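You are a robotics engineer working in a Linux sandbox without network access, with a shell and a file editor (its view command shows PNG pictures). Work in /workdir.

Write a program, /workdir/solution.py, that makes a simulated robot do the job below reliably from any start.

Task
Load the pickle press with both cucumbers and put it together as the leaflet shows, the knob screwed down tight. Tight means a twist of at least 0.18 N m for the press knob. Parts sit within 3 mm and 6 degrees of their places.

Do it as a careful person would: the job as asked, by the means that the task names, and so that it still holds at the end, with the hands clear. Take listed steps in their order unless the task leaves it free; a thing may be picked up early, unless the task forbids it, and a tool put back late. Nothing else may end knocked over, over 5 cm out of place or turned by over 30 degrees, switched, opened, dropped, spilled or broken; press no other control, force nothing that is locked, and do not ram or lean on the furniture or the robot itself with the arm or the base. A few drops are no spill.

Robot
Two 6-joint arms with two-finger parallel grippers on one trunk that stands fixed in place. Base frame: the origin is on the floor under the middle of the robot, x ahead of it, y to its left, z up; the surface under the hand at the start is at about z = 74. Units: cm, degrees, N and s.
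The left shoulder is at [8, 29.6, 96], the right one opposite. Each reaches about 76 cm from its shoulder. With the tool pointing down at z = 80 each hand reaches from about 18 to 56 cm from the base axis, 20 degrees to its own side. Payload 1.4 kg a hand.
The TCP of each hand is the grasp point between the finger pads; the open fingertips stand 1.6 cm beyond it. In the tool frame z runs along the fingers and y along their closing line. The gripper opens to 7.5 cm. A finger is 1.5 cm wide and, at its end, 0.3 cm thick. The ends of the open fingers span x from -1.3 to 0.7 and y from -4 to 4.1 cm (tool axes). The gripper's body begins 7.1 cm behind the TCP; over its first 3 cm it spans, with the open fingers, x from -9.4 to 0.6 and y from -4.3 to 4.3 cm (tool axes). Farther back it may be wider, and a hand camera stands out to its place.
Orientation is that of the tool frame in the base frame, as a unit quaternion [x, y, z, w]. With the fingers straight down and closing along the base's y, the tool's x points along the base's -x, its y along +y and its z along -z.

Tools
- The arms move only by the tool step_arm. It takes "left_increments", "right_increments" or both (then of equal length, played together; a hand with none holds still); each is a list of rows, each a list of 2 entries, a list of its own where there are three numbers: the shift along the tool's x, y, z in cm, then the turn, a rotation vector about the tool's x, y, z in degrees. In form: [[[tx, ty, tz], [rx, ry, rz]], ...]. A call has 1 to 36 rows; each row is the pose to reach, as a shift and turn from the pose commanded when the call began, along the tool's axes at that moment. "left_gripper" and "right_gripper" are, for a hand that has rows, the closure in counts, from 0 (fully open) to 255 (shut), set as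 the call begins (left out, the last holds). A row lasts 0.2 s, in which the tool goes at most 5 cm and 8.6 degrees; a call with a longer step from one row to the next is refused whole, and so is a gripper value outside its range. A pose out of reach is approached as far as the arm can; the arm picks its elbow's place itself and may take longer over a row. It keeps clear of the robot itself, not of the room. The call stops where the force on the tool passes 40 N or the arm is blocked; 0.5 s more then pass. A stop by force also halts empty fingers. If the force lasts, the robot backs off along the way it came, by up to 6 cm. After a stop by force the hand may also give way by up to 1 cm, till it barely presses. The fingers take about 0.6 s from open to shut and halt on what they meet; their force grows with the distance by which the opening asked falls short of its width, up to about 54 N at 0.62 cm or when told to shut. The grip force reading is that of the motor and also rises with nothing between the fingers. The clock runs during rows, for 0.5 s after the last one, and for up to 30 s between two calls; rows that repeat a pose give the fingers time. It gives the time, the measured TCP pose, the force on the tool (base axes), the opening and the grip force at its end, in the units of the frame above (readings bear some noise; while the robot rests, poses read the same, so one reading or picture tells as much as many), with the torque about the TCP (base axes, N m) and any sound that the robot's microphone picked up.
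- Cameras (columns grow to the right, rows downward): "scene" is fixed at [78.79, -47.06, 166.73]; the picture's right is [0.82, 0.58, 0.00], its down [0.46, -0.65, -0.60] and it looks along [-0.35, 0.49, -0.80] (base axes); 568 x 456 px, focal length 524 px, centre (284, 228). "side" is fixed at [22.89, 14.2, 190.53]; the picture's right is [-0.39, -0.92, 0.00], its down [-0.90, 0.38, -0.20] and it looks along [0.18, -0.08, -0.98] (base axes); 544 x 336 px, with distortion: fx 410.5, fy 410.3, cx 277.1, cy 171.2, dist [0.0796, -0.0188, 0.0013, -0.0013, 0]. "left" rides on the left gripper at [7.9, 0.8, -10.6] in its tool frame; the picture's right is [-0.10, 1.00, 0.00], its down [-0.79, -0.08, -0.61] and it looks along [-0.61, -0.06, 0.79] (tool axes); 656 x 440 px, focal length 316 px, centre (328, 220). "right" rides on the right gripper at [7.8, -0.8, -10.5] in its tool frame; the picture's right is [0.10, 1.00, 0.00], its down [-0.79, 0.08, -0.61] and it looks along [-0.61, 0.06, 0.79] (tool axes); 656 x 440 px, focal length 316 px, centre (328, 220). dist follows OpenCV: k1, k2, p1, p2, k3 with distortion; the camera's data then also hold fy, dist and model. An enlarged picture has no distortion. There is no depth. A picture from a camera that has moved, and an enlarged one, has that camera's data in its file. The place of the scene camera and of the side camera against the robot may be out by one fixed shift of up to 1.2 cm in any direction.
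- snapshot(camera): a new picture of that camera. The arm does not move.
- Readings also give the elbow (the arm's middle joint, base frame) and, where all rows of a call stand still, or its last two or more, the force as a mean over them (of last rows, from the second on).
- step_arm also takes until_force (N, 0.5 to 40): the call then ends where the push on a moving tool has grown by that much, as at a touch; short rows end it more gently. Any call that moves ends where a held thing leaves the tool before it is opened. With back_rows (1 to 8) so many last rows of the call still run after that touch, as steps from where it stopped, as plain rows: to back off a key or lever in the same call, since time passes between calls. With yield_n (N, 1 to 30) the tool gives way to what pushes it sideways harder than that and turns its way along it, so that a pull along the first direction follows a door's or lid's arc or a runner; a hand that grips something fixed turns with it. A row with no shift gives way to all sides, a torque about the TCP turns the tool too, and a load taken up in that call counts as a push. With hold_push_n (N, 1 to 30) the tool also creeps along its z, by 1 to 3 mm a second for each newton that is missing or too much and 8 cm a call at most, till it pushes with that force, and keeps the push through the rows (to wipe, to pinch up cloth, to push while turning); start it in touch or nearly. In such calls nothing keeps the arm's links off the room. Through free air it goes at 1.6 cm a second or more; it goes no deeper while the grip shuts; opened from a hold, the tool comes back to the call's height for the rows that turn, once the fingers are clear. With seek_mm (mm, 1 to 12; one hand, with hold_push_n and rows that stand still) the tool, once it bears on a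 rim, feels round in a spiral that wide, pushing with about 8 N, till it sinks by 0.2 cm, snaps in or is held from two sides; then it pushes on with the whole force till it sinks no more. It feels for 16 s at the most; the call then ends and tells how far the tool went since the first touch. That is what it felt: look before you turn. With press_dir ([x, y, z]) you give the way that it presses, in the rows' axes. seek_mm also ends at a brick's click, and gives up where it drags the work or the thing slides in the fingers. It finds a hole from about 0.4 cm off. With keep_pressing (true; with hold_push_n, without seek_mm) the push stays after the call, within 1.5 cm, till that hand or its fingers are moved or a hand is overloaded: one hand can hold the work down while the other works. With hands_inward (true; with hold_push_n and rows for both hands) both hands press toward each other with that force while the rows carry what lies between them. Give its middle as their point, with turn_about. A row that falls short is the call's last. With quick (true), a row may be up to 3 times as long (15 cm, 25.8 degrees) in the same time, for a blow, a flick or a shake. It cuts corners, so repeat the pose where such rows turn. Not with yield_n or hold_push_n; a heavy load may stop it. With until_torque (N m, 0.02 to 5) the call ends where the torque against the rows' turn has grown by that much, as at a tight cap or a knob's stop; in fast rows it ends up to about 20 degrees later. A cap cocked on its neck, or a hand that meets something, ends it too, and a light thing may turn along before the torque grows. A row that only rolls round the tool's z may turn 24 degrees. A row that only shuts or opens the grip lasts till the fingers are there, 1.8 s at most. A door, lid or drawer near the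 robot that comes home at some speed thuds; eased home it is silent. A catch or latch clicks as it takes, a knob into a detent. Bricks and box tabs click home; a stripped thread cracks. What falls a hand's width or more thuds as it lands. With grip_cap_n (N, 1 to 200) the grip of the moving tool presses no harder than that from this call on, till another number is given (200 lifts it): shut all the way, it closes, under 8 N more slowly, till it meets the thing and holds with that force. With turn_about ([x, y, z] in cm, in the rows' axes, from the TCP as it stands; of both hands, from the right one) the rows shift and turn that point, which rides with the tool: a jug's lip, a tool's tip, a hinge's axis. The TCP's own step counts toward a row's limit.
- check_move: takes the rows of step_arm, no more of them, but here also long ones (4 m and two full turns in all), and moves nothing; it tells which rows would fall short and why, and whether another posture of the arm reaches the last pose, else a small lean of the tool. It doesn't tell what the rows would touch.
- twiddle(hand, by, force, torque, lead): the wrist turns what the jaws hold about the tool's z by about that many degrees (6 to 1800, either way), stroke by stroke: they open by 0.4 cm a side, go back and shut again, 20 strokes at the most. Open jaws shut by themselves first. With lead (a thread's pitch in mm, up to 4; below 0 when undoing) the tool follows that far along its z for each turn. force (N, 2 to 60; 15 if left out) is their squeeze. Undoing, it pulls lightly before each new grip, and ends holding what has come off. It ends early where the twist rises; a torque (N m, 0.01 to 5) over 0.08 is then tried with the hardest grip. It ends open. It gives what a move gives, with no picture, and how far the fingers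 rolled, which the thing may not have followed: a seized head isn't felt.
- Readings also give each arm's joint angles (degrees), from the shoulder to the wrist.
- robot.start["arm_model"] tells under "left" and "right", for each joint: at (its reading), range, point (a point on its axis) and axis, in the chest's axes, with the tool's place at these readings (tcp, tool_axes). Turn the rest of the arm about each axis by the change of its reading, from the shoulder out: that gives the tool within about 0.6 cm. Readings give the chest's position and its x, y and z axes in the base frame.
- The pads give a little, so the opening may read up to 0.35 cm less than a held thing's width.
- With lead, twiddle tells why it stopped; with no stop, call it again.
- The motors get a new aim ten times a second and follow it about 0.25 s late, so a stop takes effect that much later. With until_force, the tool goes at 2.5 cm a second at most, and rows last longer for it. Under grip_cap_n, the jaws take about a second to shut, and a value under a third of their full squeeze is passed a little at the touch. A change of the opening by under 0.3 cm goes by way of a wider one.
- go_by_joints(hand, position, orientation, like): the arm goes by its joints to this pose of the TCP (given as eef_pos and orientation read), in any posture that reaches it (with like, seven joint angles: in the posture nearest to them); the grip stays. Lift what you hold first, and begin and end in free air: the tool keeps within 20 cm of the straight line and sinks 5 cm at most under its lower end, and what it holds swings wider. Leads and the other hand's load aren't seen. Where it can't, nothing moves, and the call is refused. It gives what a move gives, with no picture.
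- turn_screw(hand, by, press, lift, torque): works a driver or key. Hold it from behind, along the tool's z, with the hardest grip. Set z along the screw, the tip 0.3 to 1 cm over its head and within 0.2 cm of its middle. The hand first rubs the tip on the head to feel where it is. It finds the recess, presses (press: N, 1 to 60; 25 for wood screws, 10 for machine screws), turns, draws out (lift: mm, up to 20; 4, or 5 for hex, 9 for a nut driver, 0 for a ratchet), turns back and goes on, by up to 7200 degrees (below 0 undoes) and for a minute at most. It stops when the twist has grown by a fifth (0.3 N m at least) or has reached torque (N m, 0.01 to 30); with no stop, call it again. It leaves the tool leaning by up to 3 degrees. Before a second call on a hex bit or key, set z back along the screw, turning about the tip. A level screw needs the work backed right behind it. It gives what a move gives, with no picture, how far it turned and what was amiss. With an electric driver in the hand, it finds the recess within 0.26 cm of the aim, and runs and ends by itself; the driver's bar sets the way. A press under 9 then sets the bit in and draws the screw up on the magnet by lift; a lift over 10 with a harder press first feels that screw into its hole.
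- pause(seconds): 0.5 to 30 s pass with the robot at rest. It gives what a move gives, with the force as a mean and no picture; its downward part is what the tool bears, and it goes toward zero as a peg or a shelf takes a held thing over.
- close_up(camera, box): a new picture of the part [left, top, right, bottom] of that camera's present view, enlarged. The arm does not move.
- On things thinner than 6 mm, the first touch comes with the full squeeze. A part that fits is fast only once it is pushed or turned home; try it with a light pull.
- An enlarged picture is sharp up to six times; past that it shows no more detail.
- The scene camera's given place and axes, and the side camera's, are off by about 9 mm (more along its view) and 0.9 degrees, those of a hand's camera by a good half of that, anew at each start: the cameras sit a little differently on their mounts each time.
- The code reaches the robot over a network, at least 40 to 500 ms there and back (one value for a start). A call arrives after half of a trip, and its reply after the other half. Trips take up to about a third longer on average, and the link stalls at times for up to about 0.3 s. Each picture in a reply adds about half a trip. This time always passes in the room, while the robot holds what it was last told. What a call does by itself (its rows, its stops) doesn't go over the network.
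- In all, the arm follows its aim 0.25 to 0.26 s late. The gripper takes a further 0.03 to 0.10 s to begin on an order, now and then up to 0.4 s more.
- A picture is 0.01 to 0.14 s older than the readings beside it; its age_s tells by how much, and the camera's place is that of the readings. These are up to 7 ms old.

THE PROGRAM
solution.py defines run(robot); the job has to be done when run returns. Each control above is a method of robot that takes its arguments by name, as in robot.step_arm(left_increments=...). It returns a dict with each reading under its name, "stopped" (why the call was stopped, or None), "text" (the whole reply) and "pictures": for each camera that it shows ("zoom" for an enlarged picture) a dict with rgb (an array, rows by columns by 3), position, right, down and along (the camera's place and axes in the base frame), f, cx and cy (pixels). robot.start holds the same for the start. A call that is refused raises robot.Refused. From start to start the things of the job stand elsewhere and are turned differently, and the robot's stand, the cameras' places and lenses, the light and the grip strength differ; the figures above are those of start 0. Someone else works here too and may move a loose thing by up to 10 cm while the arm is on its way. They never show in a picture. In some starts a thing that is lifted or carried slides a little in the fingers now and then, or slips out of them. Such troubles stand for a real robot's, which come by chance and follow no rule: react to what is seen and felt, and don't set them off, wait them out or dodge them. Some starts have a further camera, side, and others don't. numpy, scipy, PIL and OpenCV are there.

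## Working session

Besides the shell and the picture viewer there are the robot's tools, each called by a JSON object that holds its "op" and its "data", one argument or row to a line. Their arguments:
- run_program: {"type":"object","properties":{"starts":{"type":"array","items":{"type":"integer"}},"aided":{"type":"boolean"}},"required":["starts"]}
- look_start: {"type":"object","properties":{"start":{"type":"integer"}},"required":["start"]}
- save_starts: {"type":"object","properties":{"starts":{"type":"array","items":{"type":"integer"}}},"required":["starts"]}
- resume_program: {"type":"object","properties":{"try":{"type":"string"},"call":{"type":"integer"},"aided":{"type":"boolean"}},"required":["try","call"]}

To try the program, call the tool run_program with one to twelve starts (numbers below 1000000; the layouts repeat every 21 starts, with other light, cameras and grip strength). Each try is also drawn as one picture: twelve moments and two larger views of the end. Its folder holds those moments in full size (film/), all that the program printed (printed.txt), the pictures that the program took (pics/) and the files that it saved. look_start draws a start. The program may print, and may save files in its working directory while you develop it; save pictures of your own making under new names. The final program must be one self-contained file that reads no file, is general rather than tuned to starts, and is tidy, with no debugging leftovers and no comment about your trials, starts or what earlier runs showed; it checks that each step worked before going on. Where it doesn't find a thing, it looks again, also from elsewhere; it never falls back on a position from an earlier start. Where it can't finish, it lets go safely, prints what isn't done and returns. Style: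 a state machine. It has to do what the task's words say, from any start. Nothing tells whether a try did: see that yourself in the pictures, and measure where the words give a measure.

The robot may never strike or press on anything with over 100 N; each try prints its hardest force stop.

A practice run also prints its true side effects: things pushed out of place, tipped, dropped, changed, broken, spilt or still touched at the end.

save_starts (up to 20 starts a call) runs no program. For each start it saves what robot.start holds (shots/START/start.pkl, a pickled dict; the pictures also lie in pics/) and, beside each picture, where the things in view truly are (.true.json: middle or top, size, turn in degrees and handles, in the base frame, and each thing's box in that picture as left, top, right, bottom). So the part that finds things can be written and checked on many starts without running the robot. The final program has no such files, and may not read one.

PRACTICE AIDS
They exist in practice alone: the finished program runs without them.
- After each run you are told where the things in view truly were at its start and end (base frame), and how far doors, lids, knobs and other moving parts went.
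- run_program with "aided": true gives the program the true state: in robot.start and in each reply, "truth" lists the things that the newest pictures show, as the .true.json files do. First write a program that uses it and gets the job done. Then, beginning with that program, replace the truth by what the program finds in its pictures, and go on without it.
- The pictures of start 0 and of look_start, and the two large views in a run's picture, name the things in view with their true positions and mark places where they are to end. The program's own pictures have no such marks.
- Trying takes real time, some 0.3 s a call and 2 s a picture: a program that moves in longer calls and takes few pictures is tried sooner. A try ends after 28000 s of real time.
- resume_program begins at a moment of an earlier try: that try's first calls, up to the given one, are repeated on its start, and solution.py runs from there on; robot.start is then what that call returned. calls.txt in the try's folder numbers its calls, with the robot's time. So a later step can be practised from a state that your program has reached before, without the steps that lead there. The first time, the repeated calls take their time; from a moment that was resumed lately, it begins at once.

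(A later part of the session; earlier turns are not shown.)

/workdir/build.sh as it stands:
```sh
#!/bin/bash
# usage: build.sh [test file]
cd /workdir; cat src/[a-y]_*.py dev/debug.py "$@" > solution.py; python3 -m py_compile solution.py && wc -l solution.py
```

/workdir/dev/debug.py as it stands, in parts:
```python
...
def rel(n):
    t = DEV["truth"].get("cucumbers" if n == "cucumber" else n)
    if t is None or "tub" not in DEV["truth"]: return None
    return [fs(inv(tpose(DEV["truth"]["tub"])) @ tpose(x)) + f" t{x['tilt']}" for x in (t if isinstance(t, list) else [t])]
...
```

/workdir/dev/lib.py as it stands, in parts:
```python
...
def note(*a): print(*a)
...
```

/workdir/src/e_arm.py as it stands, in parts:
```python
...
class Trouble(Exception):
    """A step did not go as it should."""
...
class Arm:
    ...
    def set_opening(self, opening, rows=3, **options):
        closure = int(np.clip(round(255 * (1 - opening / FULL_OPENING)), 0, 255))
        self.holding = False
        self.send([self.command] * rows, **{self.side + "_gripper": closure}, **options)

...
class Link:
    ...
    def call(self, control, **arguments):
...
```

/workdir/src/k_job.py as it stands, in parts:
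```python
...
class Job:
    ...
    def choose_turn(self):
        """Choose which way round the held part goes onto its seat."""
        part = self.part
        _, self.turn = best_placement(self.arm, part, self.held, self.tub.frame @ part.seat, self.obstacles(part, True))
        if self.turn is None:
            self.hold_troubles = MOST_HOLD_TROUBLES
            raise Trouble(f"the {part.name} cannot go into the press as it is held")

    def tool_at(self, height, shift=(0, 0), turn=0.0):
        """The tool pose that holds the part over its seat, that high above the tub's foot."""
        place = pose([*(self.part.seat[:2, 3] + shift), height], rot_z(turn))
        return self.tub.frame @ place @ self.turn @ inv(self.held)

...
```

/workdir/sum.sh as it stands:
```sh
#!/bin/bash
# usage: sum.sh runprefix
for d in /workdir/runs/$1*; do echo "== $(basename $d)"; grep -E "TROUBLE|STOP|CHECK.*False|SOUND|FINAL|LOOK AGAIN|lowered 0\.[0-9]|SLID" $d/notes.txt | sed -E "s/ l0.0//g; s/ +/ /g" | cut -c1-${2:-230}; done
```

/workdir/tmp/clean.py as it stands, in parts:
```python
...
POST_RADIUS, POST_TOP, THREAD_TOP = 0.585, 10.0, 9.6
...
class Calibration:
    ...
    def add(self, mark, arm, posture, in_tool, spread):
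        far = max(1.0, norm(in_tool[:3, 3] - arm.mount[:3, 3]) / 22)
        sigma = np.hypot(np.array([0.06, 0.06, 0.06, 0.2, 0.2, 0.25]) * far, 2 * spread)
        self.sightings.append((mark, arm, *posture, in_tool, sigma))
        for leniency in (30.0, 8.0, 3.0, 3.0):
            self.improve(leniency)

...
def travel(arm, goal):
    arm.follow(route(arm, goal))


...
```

```bash
cd /workdir && cat src/e_arm.py | sed -n 95,362p; sed -n 283,304p src/k_job.py
```

```text
        self.link, self.side = link, side
        self.sign = 1 if side == "left" else -1
        self.chain = Chain(link.start, side)
        self.errors = ERROR_MEAN.copy()
        self.joints = self.chain.home
        self.play = np.zeros(6)
        self.read(link.start)
        self.command, self.command_known = self.chain.forward(self.joints), True
        self.friction = np.array([0.25, 1.2, 0.7, 0.6, 0.62, 0.62])
        self.droop = np.zeros(6)
        self.heading = np.zeros(6)
        self.given_mount = inv(self.chain.tool) @ camera_frame(link.start["pictures"][side])
        self.mount = self.given_mount
        self.holding = False

    def read(self, reply):
        """Take in a reply; the finely read tool position sharpens the coarsely read joint angles."""
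        joints = np.array(reply[self.side + "_joint angles"])[JOINTS]
        frame, axes, points = self.chain.links(joints)
        jacobian = np.radians(np.cross(axes, frame[:3, 3] - points)).T
        miss = reply[self.side + "_eef_pos"] - frame[:3, 3]
        self.take_joints(joints + jacobian.T @ np.linalg.solve(jacobian @ jacobian.T + 0.05 * np.eye(3), miss))
        self.opening = reply[self.side + "_gripper_width"]
        self.torque = np.array(reply[self.side + "_torque"])

    def take_joints(self, joints):
        self.play = np.clip(self.play + (joints - self.joints) / 0.15, -1, 1)
        self.joints = joints

    def model(self, joints, play, about=None):
        """True tool pose at these readings; with a point, also how its pose changes with each error."""
        frame, axes, points = self.chain.links(joints)
        masses = [(1.2, apply(frame, [-4, 0, -13]), 6), (1.6, 0.25 * points[2] + 0.75 * points[3], 3),
                  (1.4, 0.5 * (points[1] + points[2]), 2)]
        load = sum(0.098 * mass * np.sum(np.cross(UP, at - points) * axes, axis=1) * (np.arange(6) < carried_by)
                   for mass, at, carried_by in masses)
        offset, sag, backlash, base, tool = self.errors.reshape(5, 6)
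        seat = pose(self.chain.base)
        frame = (nudged(seat, base) @ inv(seat) @ self.chain.forward(joints + offset + sag * load + backlash * play)
                 @ nudged(np.eye(4), tool))
        if about is None:
            return frame

        def turns(directions, centres):
            return np.c_[np.radians(np.cross(directions, about - centres)), directions]

        by_joint, own = turns(axes, points), frame[:3, :3].T
        return frame, np.vstack([by_joint, by_joint * load[:, None], by_joint * play[:, None],
                                 np.eye(3, 6), turns(np.eye(3), self.chain.base),
                                 own @ np.eye(3, 6), turns(own, frame[:3, 3])]).T

    @property
    def frame(self):
        return self.model(self.joints, self.play)

    def joints_for(self, frame, play=None, rounds=3):
        aim = frame
        for _ in range(rounds):
            joints = self.chain.inverse(aim)
            truly = self.model(joints, self.play if play is None else play)
            aim = frame @ inv(truly) @ self.chain.forward(joints)
        return self.chain.inverse(aim)

    def reach_to(self, point):
        return norm((point - self.chain.base)[:2])

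    def follow(self, path, rest=2, free=True, push=None, **options):
        """Run through joint angles, a row each, leading every joint by its friction.

        In free air, what is still missing at the end corrects the friction and droop.  A push gives
        for each row a further lead of the joints, with which the tool bears on something.
        """
        aims, anchor, play, last = [], self.joints.copy(), self.play, self.joints
        for index, joints in enumerate(path):
            ahead = path[min(index + 1, len(path) - 1)] - anchor
            step = np.where(np.abs(joints - anchor) > LEAST_TURN, joints - anchor, ahead)
            moving = np.abs(step) > LEAST_TURN
            self.heading = np.where(moving, np.sign(step), self.heading)
            anchor = np.where(moving, joints, anchor)
            play, last = np.clip(play + (joints - last) / 0.15, -1, 1), joints
            aim = joints + self.heading * self.friction + self.droop + (0 if push is None else push[index])
            aims.append(np.clip(aim, self.chain.limits[:, 0] + 0.3, self.chain.limits[:, 1] - 0.3))
        travelled = np.ptp(np.vstack([self.joints, *path]), axis=0)
        was = self.joints
        self.send([self.chain.forward(aim) for aim in aims + aims[-1:] * rest], **options)
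        note_move(self, was, path, aims, free)
        if free:
            self.play = play
            miss = np.clip(path[-1] - self.joints, -0.7, 0.7) * (travelled > 0.5)
            self.friction = np.clip(self.friction + 0.2 * miss * self.heading, 0.1, [0.7, 2.0, 1.4, 1.2, 1.1, 1.1])
            self.droop = np.clip(self.droop + 0.25 * miss, -0.6, 0.6)

    def rows(self, frames):
        steps = [inv(self.command) @ frame for frame in frames]
        return {self.side + "_increments": [[step[:3, 3].tolist(), rotvec(step[:3, :3]).tolist()] for step in steps]}

    def can_follow(self, path):
        """Whether the path keeps clear of the robot itself."""
        frames = [self.chain.forward(joints) for joints in path[::-(len(path) // 12 + 1)][::-1]]
        return "fall short" not in self.link.call("check_move", **self.rows(frames))["text"]

    def send(self, frames, **options):
        rows = []
        for last, frame in zip([self.command] + frames, frames):
            step = difference(frame, last)
            count = int(max(norm(step[:3]) / 4.5, norm(step[3:]) / 8)) + 1
            rows += [nudged(last, step * (k + 1) / count) for k in range(count)]
        for first in range(0, len(rows), MAX_ROWS):
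            batch = rows[first:first + MAX_ROWS]
            reply = self.link.call("step_arm", **self.rows(batch), **options)
            self.command = batch[-1]
            if reply["stopped"] or "out of reach" in reply["text"]:
                note("STOP", reply["stopped"], [l for l in reply["text"].split("\n") if "out of reach" in l])
                self.command_known = False
                self.regain_command()
                self.check_hold(reply)
                raise Trouble(f"the {self.side} arm stopped short ({reply['stopped'] or 'out of reach'})")
            self.check_hold(reply)

    def check_hold(self, reply):
        if self.holding and (self.opening < 0.25 or "left the tool" in (reply["stopped"] or "")):
            self.holding = False
            raise Trouble(f"it slipped out of the {self.side} hand")

    def regain_command(self):
        """After a stop it is unknown what pose the arm is commanded to; make it the one in which it stands."""
        self.link.call("pause", seconds=0.5)
        self.command, self.heading = self.chain.forward(self.joints), np.zeros(6)
        with suppress(Trouble):
            reply = self.link.call("go_by_joints", hand=self.side, position=self.command[:3, 3].tolist(),
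                                   orientation=Rotation.from_matrix(self.command[:3, :3]).as_quat().tolist(),
                                   like=np.insert(self.joints, 2, 0).tolist())
            self.command_known = not reply["stopped"]
        note("  regained", self.command_known)

    def swing_path(self, start, goal):
        """Rows along a straight run in joint space, eased at both ends."""
        probes = [self.chain.forward(start + share * (goal - start)) for share in np.linspace(0, 1, 7)]
        steps = np.array([difference(b, a) for a, b in zip(probes, probes[1:])])
        rows = 6 * max(np.linalg.norm(steps[:, :3], axis=1).max() / 3.2,
                       np.linalg.norm(steps[:, 3:], axis=1).max() / 6.0, np.abs(goal - start).max() / 48)
        ticks = np.arange(int(np.ceil(rows)) + 3) + 0.3
        speed = np.minimum(np.minimum(ticks, ticks[::-1]) / 2, 1)
        return [start + share * (goal - start) for share in np.cumsum(speed) / speed.sum()]

    def line_path(self, start, goal, speed):
        step = difference(goal, start)
        count = max(2, int(np.ceil(max(norm(step[:3]) / (0.2 * speed), norm(step[3:]) / 3.0))))
        path = [self.joints_for(nudged(start, step * (k + 1) / count)) for k in range(count)]
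        if min(self.chain.room(joints) for joints in path) < -2:
            raise Trouble(f"the {self.side} arm cannot reach that far")
        return path

    def line_to(self, goal, speed=5.0, **options):
        self.follow(self.line_path(self.frame, goal, speed), **options)

    def home_in(self, start, goal, speed=2.0, last=1.2):
        """Go along a line, halting shortly before its end to make up for what the joints lag by then."""
        step = difference(start, goal)
        halt = nudged(goal, step * last / norm(step[:3]))
        path = self.line_path(start, halt, speed)
        self.follow(path, rest=1, free=False)
        lag = np.clip(path[-1] - self.joints, -0.8, 0.8)
        path = self.line_path(halt, goal, speed)
        lag *= (path[-1] - self.joints) * self.heading > LEAST_TURN
        self.follow(path, free=False, push=[lag] * len(path))

    def bearing_down(self, joints, force):
        """The lead of the joints with which the tool presses straight down with that force."""
        frame, axes, points = self.chain.links(joints)
        return np.degrees(-0.01 * force * np.cross(axes, frame[:3, 3] - points)[:, 2] / STIFFNESS)

    def shoulder_step(self, joints, rise):
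        """The turn of the shoulder alone that makes the tool rise that much."""
        frame, axes, points = self.chain.links(joints)
        return np.eye(6)[1] * np.degrees(rise / np.cross(axes[1], frame[:3, 3] - points[1])[2])

    def poised(self, goal, height):
        """The pose at that height from which a dip leads to the goal."""
        joints = self.joints_for(goal)
        return self.model(joints + self.shoulder_step(joints, height), self.play)

    def trim(self, goal, point, tolerance=0.04, tries=8):
        """Aim by the wrist alone, so that a dip of the shoulder will bring a point of the tool to its goal.

        The joints stick and slip, so each try takes a run-up, and only with the joints that are still off.
        """
        for remaining in range(tries, -1, -1):
            place = apply(self.frame, point)
            frame, change = self.model(self.joints, self.play, place)
            miss = np.r_[apply(goal, point) - place, difference(goal, frame)[5]]
            step = np.zeros(6)
            step[3:] = np.linalg.solve(change[np.ix_([0, 1, 2, 5], [1, 3, 4, 5])], miss)[1:]
            note("   trim", miss.round(2), step[3:].round(2))
            step *= np.abs(step) * [0, 0, 0, 0.31, 0.31, 0.16] > tolerance
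            self.heading = np.zeros(6)
            if not step.any() or not remaining:
                return
            if np.abs(step).max() > 5:
                raise Trouble(f"the {self.side} hand is held off its way")
            joints, run_up = self.joints + step, np.sign(step) * np.maximum(np.abs(step), 0.6)
            self.follow([joints - share * run_up for share in (1, 1, 0.7, 0.4, 0.2, 0)], rest=1)

    def dip(self, depth):
        """Lower the tool by the shoulder alone, which keeps the other joints stuck where they were trimmed."""
        step = self.shoulder_step(self.joints, -depth)
        self.follow([self.joints + share * step for share in np.linspace(0, 1, 7)[1:]], free=False)

    def relax(self):
        """Command the arm to where it stands, so that it pushes on nothing."""
        self.heading = np.zeros(6)
        self.follow([self.joints], rest=0, free=False)

    def set_opening(self, opening, rows=3, **options):
        closure = int(np.clip(round(255 * (1 - opening / FULL_OPENING)), 0, 255))
        self.holding = False
        self.send([self.command] * rows, **{self.side + "_gripper": closure}, **options)

    def squeeze(self, force):
        self.set_opening(0.0, rows=7, grip_cap_n=force)

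    def bodies(self):
        """Corners of the convex pieces of the hand and the arm."""
        frame, points = self.frame, self.chain.links(self.joints)[2]
        limb = box_corners((-3.5, -3.5, -3.5), (3.5, 3.5, 3.5))
        return ([apply(frame, piece) for piece in hand_pieces(self.opening)]
                + [np.vstack([points[k] + limb, points[k + 1] + limb]) for k in (1, 2, 3)])


def hand_pieces(opening):
    """Corners of the hand's convex pieces in the tool frame: two for each finger, their rail, wrist and camera."""
    finger = np.array([(0.8, -0.05, 1.5), (0.8, 0.3, 1.5), (-0.8, -0.05, 1.2), (-0.8, 0.3, 1.2),
                       (0.8, 0, -1.4), (0.8, 0.8, -1.4), (-2.9, 0, -1.4), (-2.9, 0.8, -1.4),
                       (0.8, 2.4, -5.3), (0.6, 2.6, -6.5), (0.6, 0, -6.5), (-7.0, 0, -6.5), (-9.4, 0.5, -5.5),
                       (-9.4, 2.5, -5.5)]) + [0, opening / 2, 0]
    camera = np.array([(-1, 0.5, -11.7), (-1, 0.5, -13), (8.9, 2.1, -9.9), (10.2, 2.1, -11.8), (8.4, 2.1, -13.3)])
    return [piece * [1, sign, 1] for sign in (-1, 1) for piece in (finger[:8], finger[4:])] + [
        box_corners((-9.4, -4.5, -10.5), (0.6, 4.5, -6.5)), box_corners((-7.8, -3.3, -24), (-1.2, 3.3, -10)),
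        np.vstack([camera, camera * [1, -1, 1]])]


def box_corners(low, high):
    return np.array(np.meshgrid(*zip(low, high)), float).reshape(3, -1).T


def camera_frame(picture):
    return pose(picture["position"], rot(rotvec(np.array([picture[k] for k in ("right", "down", "along")]).T)))


class Link:
    """The robot's controls; keeps the arms' readings fresh."""

    def __init__(self, robot):
        self.robot, self.start = robot, robot.start
        self.arms = {side: Arm(self, side) for side in ("left", "right")}

    def call(self, control, **arguments):
        count_call()
        try:
            reply = getattr(self.robot, control)(**arguments)
        except self.robot.Refused as refusal:
            raise Trouble(f"{control} was refused: {refusal}") from None
        keep_truth(reply)
        if "left_eef_pos" in reply:
            for arm in self.arms.values():
                arm.read(reply)
        return reply

    def deliver(self):
        if self.spots:
            return self.set_down
        return self.load if self.part.foot else self.mount

    def feel_hold(self, close=False):
        """See how the part lies in the fingers; tells whether it has slid.

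        Close to the tub, whose edges may mislead, only a marked slide counts.
        """
        part = self.part
        held = self.eyes.in_hand(self.arm, part, self.held)
        if held is None:
            if close:
                return False
            raise Trouble(f"the {part.name} is not in the fingers as it should be")
        step = difference(held, self.held) / (1.6 if part.foot else 1)
        slid = norm(step[:3]) > 0.33 or (part.period == 180 and norm(step[3:]) > 1.6)
        if slid or not (part.foot or close):
            self.held = held
        if slid: note("  SLID", step.round(2))
        return slid
```

```bash
cd /workdir && ls runs/035_start55/*.pkl | xargs -n1 basename | tr '\n' ' '; ls runs | tail -5
```

```text
moves.pkl s0000_survey.pkl s0028_choose_step.pkl s0028_study_tub.pkl s0057_approach.pkl s0057_choose_step.pkl s0063_grasp.pkl s0067_lift.pkl s0070_deliver.pkl s0070_load.pkl s0076_bed.pkl s0087_check.pkl s0091_approach.pkl s0091_choose_step.pkl s0096_grasp.pkl s0100_lift.pkl s0103_deliver.pkl s0103_load.pkl s0109_bed.pkl s0119_check.pkl s0124_approach.pkl s0124_choose_step.pkl s0129_grasp.pkl s0133_lift.pkl s0136_deliver.pkl s0136_mount.pkl s0145_enter.pkl s0148_lower.pkl s0155_check.pkl s0159_approach.pkl s0159_choose_step.pkl s0165_grasp.pkl s0169_lift.pkl s0172_deliver.pkl s0172_set_down.pkl s0180_approach.pkl s0180_choose_step.pkl s0186_grasp.pkl s0190_lift.pkl s0193_deliver.pkl s0193_mount.pkl s0199_enter.pkl s0202_lower.pkl s0209_check.pkl s0213_approach.pkl s0213_choose_step.pkl s0218_grasp.pkl s0222_lift.pkl s0225_deliver.pkl s0225_mount.pkl s0234_enter.pkl s0237_lower.pkl s0244_check.pkl s0248_approach.pkl s0248_choose_step.pkl s0256_approach.pkl s0256_choose_step.pkl s0261_grasp.pkl s0265_lift.pkl s0268_deliver.pkl s0268_set_down.pkl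 s0276_approach.pkl s0276_choose_step.pkl s0282_grasp.pkl s0286_lift.pkl s0289_deliver.pkl s0289_mount.pkl s0295_enter.pkl s0302_start_thread.pkl s0303_regrip.pkl s0309_tighten.pkl s0313_regrip.pkl s0319_tighten.pkl s0323_regrip.pkl s0329_tighten.pkl s0333_regrip.pkl s0339_tighten.pkl s0343_regrip.pkl s0349_tighten.pkl s0353_regrip.pkl s0359_tighten.pkl s0363_regrip.pkl s0369_tighten.pkl s0373_regrip.pkl s0379_tighten.pkl s0383_regrip.pkl s0389_tighten.pkl s0393_regrip.pkl s0399_tighten.pkl s0403_regrip.pkl s0409_tighten.pkl s0430_regrip.pkl s0436_tighten.pkl s0444_check.pkl s0448_choose_step.pkl views.pkl 035_start60
035_start61
035_start63
035_start64
035_start65
```

```bash
cd /workdir && cat > tmp/t_drops.py <<'F'

class DropJob(Job):
    dropped = None
    def drop(self):
        if self.dropped is None:
            self.rng = np.random.default_rng(int(abs(self.link.start["left_eef_pos"][0] * 1000 + self.link.start["right_eef_pos"][1] * 100)) + SEED)
            names = [p.name for p in self.parts[1:]]
            self.dropped = set(names) - set(self.rng.choice(names, 2, replace=False, p=WEIGHTS))
        if self.part.name in self.dropped: return False
        self.dropped.add(self.part.name)
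        self.choose_turn()
        shift = self.rng.uniform(-1, 1, 2) * [7, 6] * (1 if self.rng.random() < 0.65 else 0.1)
        travel(self.arm, self.tool_at(POST_TOP + 4.0, shift))
        self.arm.set_opening(min(self.part.width + 1.0, 7.5), rows=8)
        self.arm.set_opening(0, rows=4)
        self.link.call("snapshot", camera="scene")
        note("MYDROP", self.part.name, shift.round(1), rel(self.part.name.split()[-1]))
        raise Trouble("dropped on purpose")
    def load(self):
        self.drop()
        return super().load()
    def mount(self):
        self.drop()
        return super().mount()
    def start_thread(self):
        note("REACHED THREAD")
        return super().start_thread()
    def choose_step(self):
        if self.dropped is not None and len(self.dropped) == 6 and self.part.fitted and all(p.fitted for p in self.tub.contents.values()):
            note("TEST OK")
            return None
        return super().choose_step()
SEED = 1
WEIGHTS = np.array([1, 1, 1, 1, 1, 1]) / 6
def run(robot):
    DropJob(robot).run()
F
./build.sh tmp/t_drops.py; sed -i 's/TROUBLE|STOP/MYDROP|TEST OK|TROUBLE|STOP/' sum.sh
```

```text
2412 solution.py
```

{"op": "run_program", "data": {
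  "starts": [0,1,2,3,4,5,6,7,8,9,10,11],
  "aided": true
}}

```text
start 0: the program ran to its end; ended at 638 s after 325 calls; force stops 0; side effects: none; picture: runs/036_start0/film.png
truly, at the start (base frame, cm): pickle tub middle [38.6, 17.5, 79.0], turned -178.0 degrees; cucumber middle [53.3, 56.6, 75.7], turned -7.0 degrees; cucumber middle [51.4, 51.1, 75.7], turned -7.0 degrees; press plate middle [50.8, 41.1, 75.8], turned -7.0 degrees; press sleeve middle [40.8, -20.5, 75.4], turned -26.0 degrees; press lid middle [54.5, -0.1, 75.5], turned 0.0 degrees; press knob middle [58.2, -26.1, 75.6], turned 114.0 degrees; cucumber tray middle [51.5, 47.0, 74.6], turned -97.0 degrees
truly, at the end (base frame, cm): pickle tub middle [35.1, 22.3, 79.0], turned -179.0 degrees; cucumber middle [35.3, 19.0, 75.7], turned 1.0 degrees; cucumber middle [35.3, 25.6, 75.7], turned 1.0 degrees; press plate middle [35.1, 22.3, 78.3], turned 1.0 degrees; press sleeve middle [35.2, 22.3, 81.1], turned -1.0 degrees; press lid middle [54.5, -0.1, 75.5], turned 0.0 degrees; press knob middle [58.2, -26.1, 75.6], turned 114.0 degrees; cucumber tray middle [51.5, 47.0, 74.6], turned -97.0 degrees
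trouble: dropped on purpose
trouble: dropped on purpose
not done: the lid is not in its place; the knob is not in its place; the knob is not tight

start 1: the program ran to its end; ended at 1147 s after 571 calls; force stops 0; side effects: none; picture: runs/036_start1/film.png
truly, at the start (base frame, cm): pickle tub middle [53.4, 2.3, 79.0], turned 94.0 degrees; cucumber middle [53.6, 37.9, 75.7], turned -3.0 degrees; cucumber middle [52.2, 32.2, 75.7], turned -3.0 degrees; press plate middle [52.3, 22.2, 75.8], turned -3.0 degrees; press sleeve middle [35.6, -31.3, 75.4], turned -157.0 degrees; press lid middle [53.7, -20.1, 75.5], turned -1.0 degrees; press knob middle [44.2, -32.4, 76.0], turned -76.0 degrees; oak tray middle [53.6, -24.7, 74.6], turned -91.0 degrees; cucumber tray middle [52.6, 28.2, 74.6], turned -93.0 degrees
truly, at the end (base frame, cm): pickle tub middle [29.9, 2.4, 79.0], turned 82.0 degrees; cucumber middle [26.8, 3.0, 75.7], turned -98.0 degrees; cucumber middle [33.1, 1.9, 75.7], turned -98.0 degrees; press plate middle [29.9, 2.4, 78.3], turned -99.0 degrees; press sleeve middle [29.9, 2.4, 81.1], turned -129.0 degrees; press lid middle [29.9, 2.4, 80.5], turned 82.0 degrees; press knob middle [29.9, 2.4, 84.2], turned -2.0 degrees; cucumber tray middle [52.6, 28.2, 74.6], turned -93.0 degrees; oak tray middle [53.6, -24.7, 74.6], turned -91.0 degrees
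trouble: it slipped out of the left hand
trouble: dropped on purpose
trouble: dropped on purpose
done: the press is loaded and screwed tight

start 2: the program ran to its end; ended at 1131 s after 550 calls; force stops 0; side effects: none; picture: runs/036_start2/film.png
truly, at the start (base frame, cm): pickle tub middle [46.3, 19.4, 79.0], turned 4.0 degrees; cucumber middle [53.8, 53.6, 75.7], turned -13.0 degrees; cucumber middle [51.4, 48.4, 75.7], turned -13.0 degrees; press plate middle [49.6, 38.5, 75.8], turned -13.0 degrees; press sleeve middle [67.8, -20.0, 75.4], turned 2.0 degrees; press lid middle [51.5, -5.5, 75.5], turned 0.0 degrees; press knob middle [48.8, -27.2, 75.6], turned 110.0 degrees; cucumber tray middle [51.0, 44.3, 74.6], turned -103.0 degrees; oak tray middle [51.5, -10.1, 74.6], turned -90.0 degrees
truly, at the end (base frame, cm): pickle tub middle [45.9, 19.5, 79.0], turned 3.0 degrees; cucumber middle [46.0, 16.2, 75.7], turned 3.0 degrees; cucumber middle [45.8, 22.8, 75.7], turned 4.0 degrees; press plate middle [45.9, 19.6, 78.3], turned 3.0 degrees; press sleeve middle [45.9, 19.5, 81.1], turned 121.0 degrees; press lid middle [45.9, 19.6, 80.5], turned 4.0 degrees; press knob middle [45.9, 19.5, 84.2], turned -63.0 degrees; cucumber tray middle [51.0, 44.2, 74.6], turned -103.0 degrees
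trouble: dropped on purpose
trouble: dropped on purpose
done: the press is loaded and screwed tight

start 3: the program ran to its end; ended at 1413 s after 716 calls; force stops 0; side effects: none; picture: runs/036_start3/film.png
truly, at the start (base frame, cm): pickle tub middle [53.0, 6.4, 79.0], turned -98.0 degrees; cucumber middle [55.0, 42.0, 75.7], turned -3.0 degrees; cucumber middle [53.5, 36.3, 75.7], turned -3.0 degrees; press plate middle [53.6, 26.3, 75.8], turned -3.0 degrees; press sleeve middle [54.0, -30.4, 75.8], turned -113.0 degrees; press lid middle [54.5, -15.1, 75.5], turned 0.0 degrees; press knob middle [38.2, -4.0, 75.6], turned -122.0 degrees; oak tray middle [54.5, -19.7, 74.6], turned -90.0 degrees; cucumber tray middle [53.9, 32.3, 74.6], turned -93.0 degrees
truly, at the end (base frame, cm): pickle tub middle [30.7, 12.4, 79.0], turned -99.0 degrees; cucumber middle [27.4, 12.9, 75.7], turned -100.0 degrees; press plate middle [53.6, 26.1, 75.8], turned -3.0 degrees; press sleeve middle [54.0, -30.4, 75.8], turned -113.0 degrees; press lid middle [54.5, -15.1, 75.5], turned 0.0 degrees; press knob middle [38.2, -4.0, 75.6], turned -122.0 degrees; cucumber tray middle [53.9, 32.1, 74.6], turned -93.0 degrees; oak tray middle [54.5, -19.7, 74.6], turned -90.0 degrees
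trouble: dropped on purpose
trouble: the second cucumber is not where it was
trouble: the second cucumber was not found
trouble: the second cucumber was not found
trouble: the second cucumber was not found
trouble: the second cucumber was not found
trouble: the second cucumber was not found
trouble: the second cucumber was not found
trouble: the second cucumber was not found
trouble: the second cucumber was not found
trouble: the second cucumber was not found
trouble: the second cucumber was not found
trouble: the second cucumber was not found
not done: the second cucumber is not in its place; the plate is not in its place; the sleeve is not in its place; the lid is not in its place; the knob is not in its place; the knob is not tight

start 4: the program ran to its end; ended at 2312 s after 854 calls; force stops 0; side effects: none; picture: runs/036_start4/film.png
truly, at the start (base frame, cm): pickle tub middle [55.5, 1.5, 79.0], turned -83.0 degrees; cucumber middle [52.8, 39.5, 75.7], turned -8.0 degrees; cucumber middle [50.8, 34.0, 75.7], turned -8.0 degrees; press plate middle [50.0, 24.0, 75.8], turned -8.0 degrees; press sleeve middle [44.5, -29.1, 75.8], turned -62.0 degrees; press lid middle [52.2, -19.0, 75.5], turned 1.0 degrees; press knob middle [39.9, -5.7, 75.6], turned 147.0 degrees; cucumber tray middle [50.8, 29.9, 74.6], turned -98.0 degrees; oak tray middle [52.3, -23.6, 74.6], turned -89.0 degrees
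truly, at the end (base frame, cm): pickle tub middle [29.9, 8.7, 79.0], turned -83.0 degrees; cucumber middle [26.7, 8.2, 75.7], turned -83.0 degrees; cucumber middle [33.0, 9.0, 75.7], turned -83.0 degrees; press plate middle [29.8, 10.6, 84.4], turned -82.0 degrees; press sleeve middle [44.5, -29.1, 75.8], turned -62.0 degrees; press lid middle [52.2, -19.0, 75.5], turned 1.0 degrees; press knob middle [39.9, -5.7, 75.6], turned 147.0 degrees; cucumber tray middle [50.8, 29.9, 74.6], turned -98.0 degrees; oak tray middle [52.3, -23.6, 74.6], turned -89.0 degrees
trouble: dropped on purpose
trouble: the plate was not found
trouble: the plate was not found
trouble: the plate was not found
trouble: the plate was not found
trouble: the plate was not found
trouble: the plate was not found
trouble: the plate was not found
trouble: the plate was not found
trouble: the plate was not found
trouble: the plate was not found
trouble: the plate was not found
trouble: the plate was not found
not done: the plate is not in its place; the sleeve is not in its place; the lid is not in its place; the knob is not in its place; the knob is not tight

start 5: the program ran to its end; ended at 1766 s after 807 calls; force stops 0; side effects: none; picture: runs/036_start5/film.png
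truly, at the start (base frame, cm): pickle tub middle [40.1, 20.7, 79.0], turned 18.0 degrees; cucumber middle [48.4, 56.1, 75.7], turned -5.0 degrees; cucumber middle [46.8, 50.5, 75.7], turned -5.0 degrees; press plate middle [46.6, 40.5, 75.8], turned -5.0 degrees; press sleeve middle [55.7, 18.1, 75.4], turned 73.0 degrees; press lid middle [48.9, 1.3, 75.5], turned 0.0 degrees; press knob middle [67.0, -9.9, 75.6], turned 120.0 degrees; cucumber tray middle [47.0, 46.5, 74.6], turned -95.0 degrees; oak tray middle [48.9, -3.3, 74.6], turned -90.0 degrees
truly, at the end (base frame, cm): pickle tub middle [40.1, 20.7, 79.0], turned 18.0 degrees; cucumber middle [41.2, 17.8, 75.7], turned 19.0 degrees; cucumber middle [39.0, 23.7, 75.7], turned 18.0 degrees; press plate middle [41.4, 16.7, 80.3], turned 17.0 degrees; press sleeve middle [55.7, 18.1, 75.4], turned 73.0 degrees; press lid middle [48.9, 1.3, 75.5], turned 0.0 degrees; press knob middle [67.0, -9.9, 75.6], turned 120.0 degrees; cucumber tray middle [47.0, 46.3, 74.6], turned -94.0 degrees
trouble: dropped on purpose
trouble: the plate was not found
trouble: the plate was not found
trouble: the plate was not found
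trouble: the plate was not found
trouble: the plate was not found
trouble: the plate was not found
trouble: the plate was not found
trouble: the plate was not found
trouble: the plate was not found
trouble: the plate was not found
trouble: the plate was not found
trouble: the plate was not found
not done: the plate is not in its place; the sleeve is not in its place; the lid is not in its place; the knob is not in its place; the knob is not tight

start 6: the program ran to its end; ended at 470 s after 249 calls; force stops 0; side effects: none; picture: runs/036_start6/film.png
truly, at the start (base frame, cm): pickle tub middle [45.0, 20.3, 79.0], turned 4.0 degrees; cucumber middle [48.7, 56.3, 75.7], turned -2.0 degrees; cucumber middle [47.3, 50.6, 75.7], turned -2.0 degrees; press plate middle [47.5, 40.6, 75.8], turned -2.0 degrees; press sleeve middle [27.2, 0.3, 75.4], turned 107.0 degrees; press lid middle [49.5, -0.1, 75.5], turned 0.0 degrees; press knob middle [44.6, -24.6, 75.6], turned -122.0 degrees; cucumber tray middle [47.7, 46.6, 74.6], turned -92.0 degrees
truly, at the end (base frame, cm): pickle tub middle [44.9, 20.2, 79.0], turned 4.0 degrees; cucumber middle [45.2, 16.9, 75.7], turned 4.0 degrees; cucumber middle [44.7, 23.4, 75.7], turned 4.0 degrees; press plate middle [44.9, 20.2, 78.3], turned 4.0 degrees; press sleeve middle [44.9, 20.3, 81.1], turned -116.0 degrees; press lid middle [44.8, 20.3, 80.5], turned 4.0 degrees; press knob middle [44.6, -24.6, 75.6], turned -122.0 degrees; cucumber tray middle [47.7, 46.5, 74.6], turned -92.0 degrees
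trouble: dropped on purpose
trouble: dropped on purpose
not done: the knob is not in its place; the knob is not tight

start 7: the program ran to its end; ended at 1498 s after 776 calls; force stops 0; side effects: pickle lid on the floor; pickle cucumber1 was dropped, not set down; pickle lid was dropped, not set down; picture: runs/036_start7/film.png
truly, at the start (base frame, cm): pickle tub middle [52.2, 11.1, 79.0], turned -83.0 degrees; cucumber middle [53.7, 46.4, 75.7], turned 3.0 degrees; cucumber middle [52.8, 40.6, 75.7], turned 3.0 degrees; press plate middle [54.0, 30.6, 75.8], turned 3.0 degrees; press sleeve middle [38.1, 2.7, 75.4], turned 77.0 degrees; press lid middle [54.5, -10.1, 75.5], turned 0.0 degrees; press knob middle [59.1, -33.4, 75.6], turned 129.0 degrees; cucumber tray middle [53.7, 36.6, 74.6], turned -87.0 degrees; oak tray middle [54.5, -14.7, 74.6], turned -90.0 degrees
truly, at the end (base frame, cm): pickle tub middle [30.4, -12.3, 79.0], turned -82.0 degrees; cucumber middle [33.7, -11.7, 75.7], turned -81.0 degrees; cucumber middle [27.3, -12.9, 75.7], turned -81.0 degrees; press plate middle [30.4, -12.3, 78.3], turned -81.0 degrees; press sleeve middle [30.4, -12.2, 81.1], turned 67.0 degrees; press knob middle [59.1, -33.4, 75.6], turned 129.0 degrees; cucumber tray middle [53.7, 36.6, 74.6], turned -87.0 degrees
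trouble: dropped on purpose
trouble: dropped on purpose
trouble: the lid was not found
trouble: the lid was not found
trouble: the lid was not found
trouble: the lid was not found
trouble: the lid was not found
trouble: the lid is not where it was
trouble: the lid was not found
trouble: the lid was not found
trouble: the lid was not found
trouble: the lid is not where it was
trouble: the lid was not found
not done: the lid is not in its place; the knob is not in its place; the knob is not tight

start 8: the program ran to its end; ended at 702 s after 362 calls; force stops 0; side effects: none; picture: runs/036_start8/film.png
truly, at the start (base frame, cm): pickle tub middle [45.4, 16.2, 79.0], turned 166.0 degrees; cucumber middle [45.6, 51.7, 75.7], turned 10.0 degrees; cucumber middle [45.4, 45.8, 75.7], turned 10.0 degrees; press plate middle [47.7, 36.0, 75.8], turned 10.0 degrees; press sleeve middle [47.2, -30.3, 75.4], turned 138.0 degrees; press lid middle [49.5, -5.1, 75.5], turned 0.0 degrees; press knob middle [55.2, -17.8, 76.0], turned 131.0 degrees; cucumber tray middle [46.7, 42.0, 74.6], turned -80.0 degrees
truly, at the end (base frame, cm): pickle tub middle [45.4, 16.2, 79.0], turned 166.0 degrees; cucumber middle [44.8, 13.1, 75.7], turned -13.0 degrees; cucumber middle [46.2, 19.3, 75.7], turned -14.0 degrees; press plate middle [45.3, 16.2, 78.3], turned -14.0 degrees; press sleeve middle [45.4, 16.2, 81.1], turned -48.0 degrees; press lid middle [49.5, -5.1, 75.5], turned 0.0 degrees; press knob middle [55.2, -17.8, 76.0], turned 131.0 degrees; cucumber tray middle [46.7, 42.0, 74.6], turned -80.0 degrees
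trouble: dropped on purpose
trouble: dropped on purpose
not done: the lid is not in its place; the knob is not in its place; the knob is not tight

start 9: the program ran to its end; ended at 650 s after 325 calls; force stops 0; side effects: none; picture: runs/036_start9/film.png
truly, at the start (base frame, cm): pickle tub middle [49.6, 20.4, 79.0], turned -93.0 degrees; cucumber middle [53.2, 56.4, 75.7], turned -5.0 degrees; cucumber middle [51.5, 50.8, 75.7], turned -5.0 degrees; press plate middle [51.2, 40.8, 75.8], turned -5.0 degrees; press sleeve middle [52.2, -23.2, 75.4], turned 39.0 degrees; press lid middle [54.5, -0.1, 75.5], turned 0.0 degrees; press knob middle [63.8, -11.9, 76.0], turned 164.0 degrees; cucumber tray middle [51.8, 46.8, 74.6], turned -95.0 degrees
truly, at the end (base frame, cm): pickle tub middle [31.7, 0.0, 79.0], turned -93.0 degrees; cucumber middle [28.4, 0.1, 75.7], turned -94.0 degrees; cucumber middle [34.8, -0.2, 75.7], turned -94.0 degrees; press plate middle [31.6, 0.0, 78.3], turned -93.0 degrees; press sleeve middle [31.7, 0.0, 81.1], turned -64.0 degrees; press lid middle [54.5, -0.1, 75.5], turned 0.0 degrees; press knob middle [63.8, -11.9, 76.0], turned 164.0 degrees; cucumber tray middle [51.8, 46.8, 74.6], turned -95.0 degrees
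trouble: dropped on purpose
trouble: dropped on purpose
not done: the lid is not in its place; the knob is not in its place; the knob is not tight

start 10: the program ran to its end; ended at 1246 s after 623 calls; force stops 1, the hardest at 44 N; side effects: none; picture: runs/036_start10/film.png
truly, at the start (base frame, cm): pickle tub middle [52.7, -0.2, 79.0], turned -91.0 degrees; cucumber middle [53.9, 37.4, 75.7], turned -3.0 degrees; cucumber middle [52.4, 31.8, 75.7], turned -3.0 degrees; press plate middle [52.6, 21.7, 75.8], turned -3.0 degrees; press sleeve middle [42.6, -41.6, 75.4], turned -21.0 degrees; press lid middle [52.6, -19.9, 75.5], turned 0.0 degrees; press knob middle [55.3, -41.8, 75.6], turned 130.0 degrees; oak tray middle [52.7, -24.5, 74.6], turned -90.0 degrees; cucumber tray middle [52.8, 27.7, 74.6], turned -93.0 degrees
truly, at the end (base frame, cm): pickle tub middle [28.2, -7.5, 79.0], turned -90.0 degrees; cucumber middle [24.9, -7.5, 75.7], turned -89.0 degrees; cucumber middle [31.3, -7.5, 75.7], turned -91.0 degrees; press plate middle [28.1, -7.5, 78.3], turned -90.0 degrees; press sleeve middle [28.1, -7.6, 81.1], turned 30.0 degrees; press lid middle [28.2, -7.6, 80.5], turned 90.0 degrees; press knob middle [55.3, -41.8, 75.6], turned 130.0 degrees; cucumber tray middle [52.9, 27.7, 74.6], turned -93.0 degrees; oak tray middle [52.7, -24.5, 74.6], turned -90.0 degrees
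trouble: it slipped out of the left hand
trouble: the right arm stopped short (stopped in row 3 (right hand): the force on the tool passed its limit at 44 N (the readings are from after the stop); the commanded pose is now the measured one)
trouble: the fingers did not close on the second cucumber
trouble: it slipped out of the left hand
trouble: dropped on purpose
trouble: it slipped out of the left hand
trouble: the sleeve does not go onto the post
trouble: the right arm stopped short (out of reach)
not done: the knob is not in its place; the knob is not tight

start 11: the program ran to its end; ended at 639 s after 315 calls; force stops 0; side effects: none; picture: runs/036_start11/film.png
truly, at the start (base frame, cm): pickle tub middle [60.4, -5.3, 79.0], turned -94.0 degrees; cucumber middle [57.0, 33.1, 75.7], turned -4.0 degrees; cucumber middle [55.5, 27.5, 75.7], turned -4.0 degrees; press plate middle [55.4, 17.4, 75.8], turned -4.0 degrees; press sleeve middle [37.6, -31.2, 75.4], turned -174.0 degrees; press lid middle [59.5, -25.1, 75.5], turned 0.0 degrees; press knob middle [44.4, -11.3, 75.6], turned 69.0 degrees; oak tray middle [59.5, -29.7, 74.6], turned -90.0 degrees; cucumber tray middle [55.8, 23.4, 74.6], turned -94.0 degrees
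truly, at the end (base frame, cm): pickle tub middle [32.1, -1.3, 79.0], turned -93.0 degrees; cucumber middle [28.8, -1.2, 75.7], turned -92.0 degrees; cucumber middle [35.3, -1.6, 75.7], turned -93.0 degrees; press plate middle [32.0, -1.3, 78.3], turned -93.0 degrees; press sleeve middle [32.1, -1.4, 81.1], turned -119.0 degrees; press lid middle [32.1, -1.4, 80.5], turned 87.0 degrees; press knob middle [44.4, -11.3, 75.6], turned 69.0 degrees; oak tray middle [59.5, -29.7, 74.6], turned -90.0 degrees; cucumber tray middle [55.8, 23.4, 74.6], turned -94.0 degrees
trouble: dropped on purpose
trouble: dropped on purpose
not done: the knob is not in its place; the knob is not tight
```

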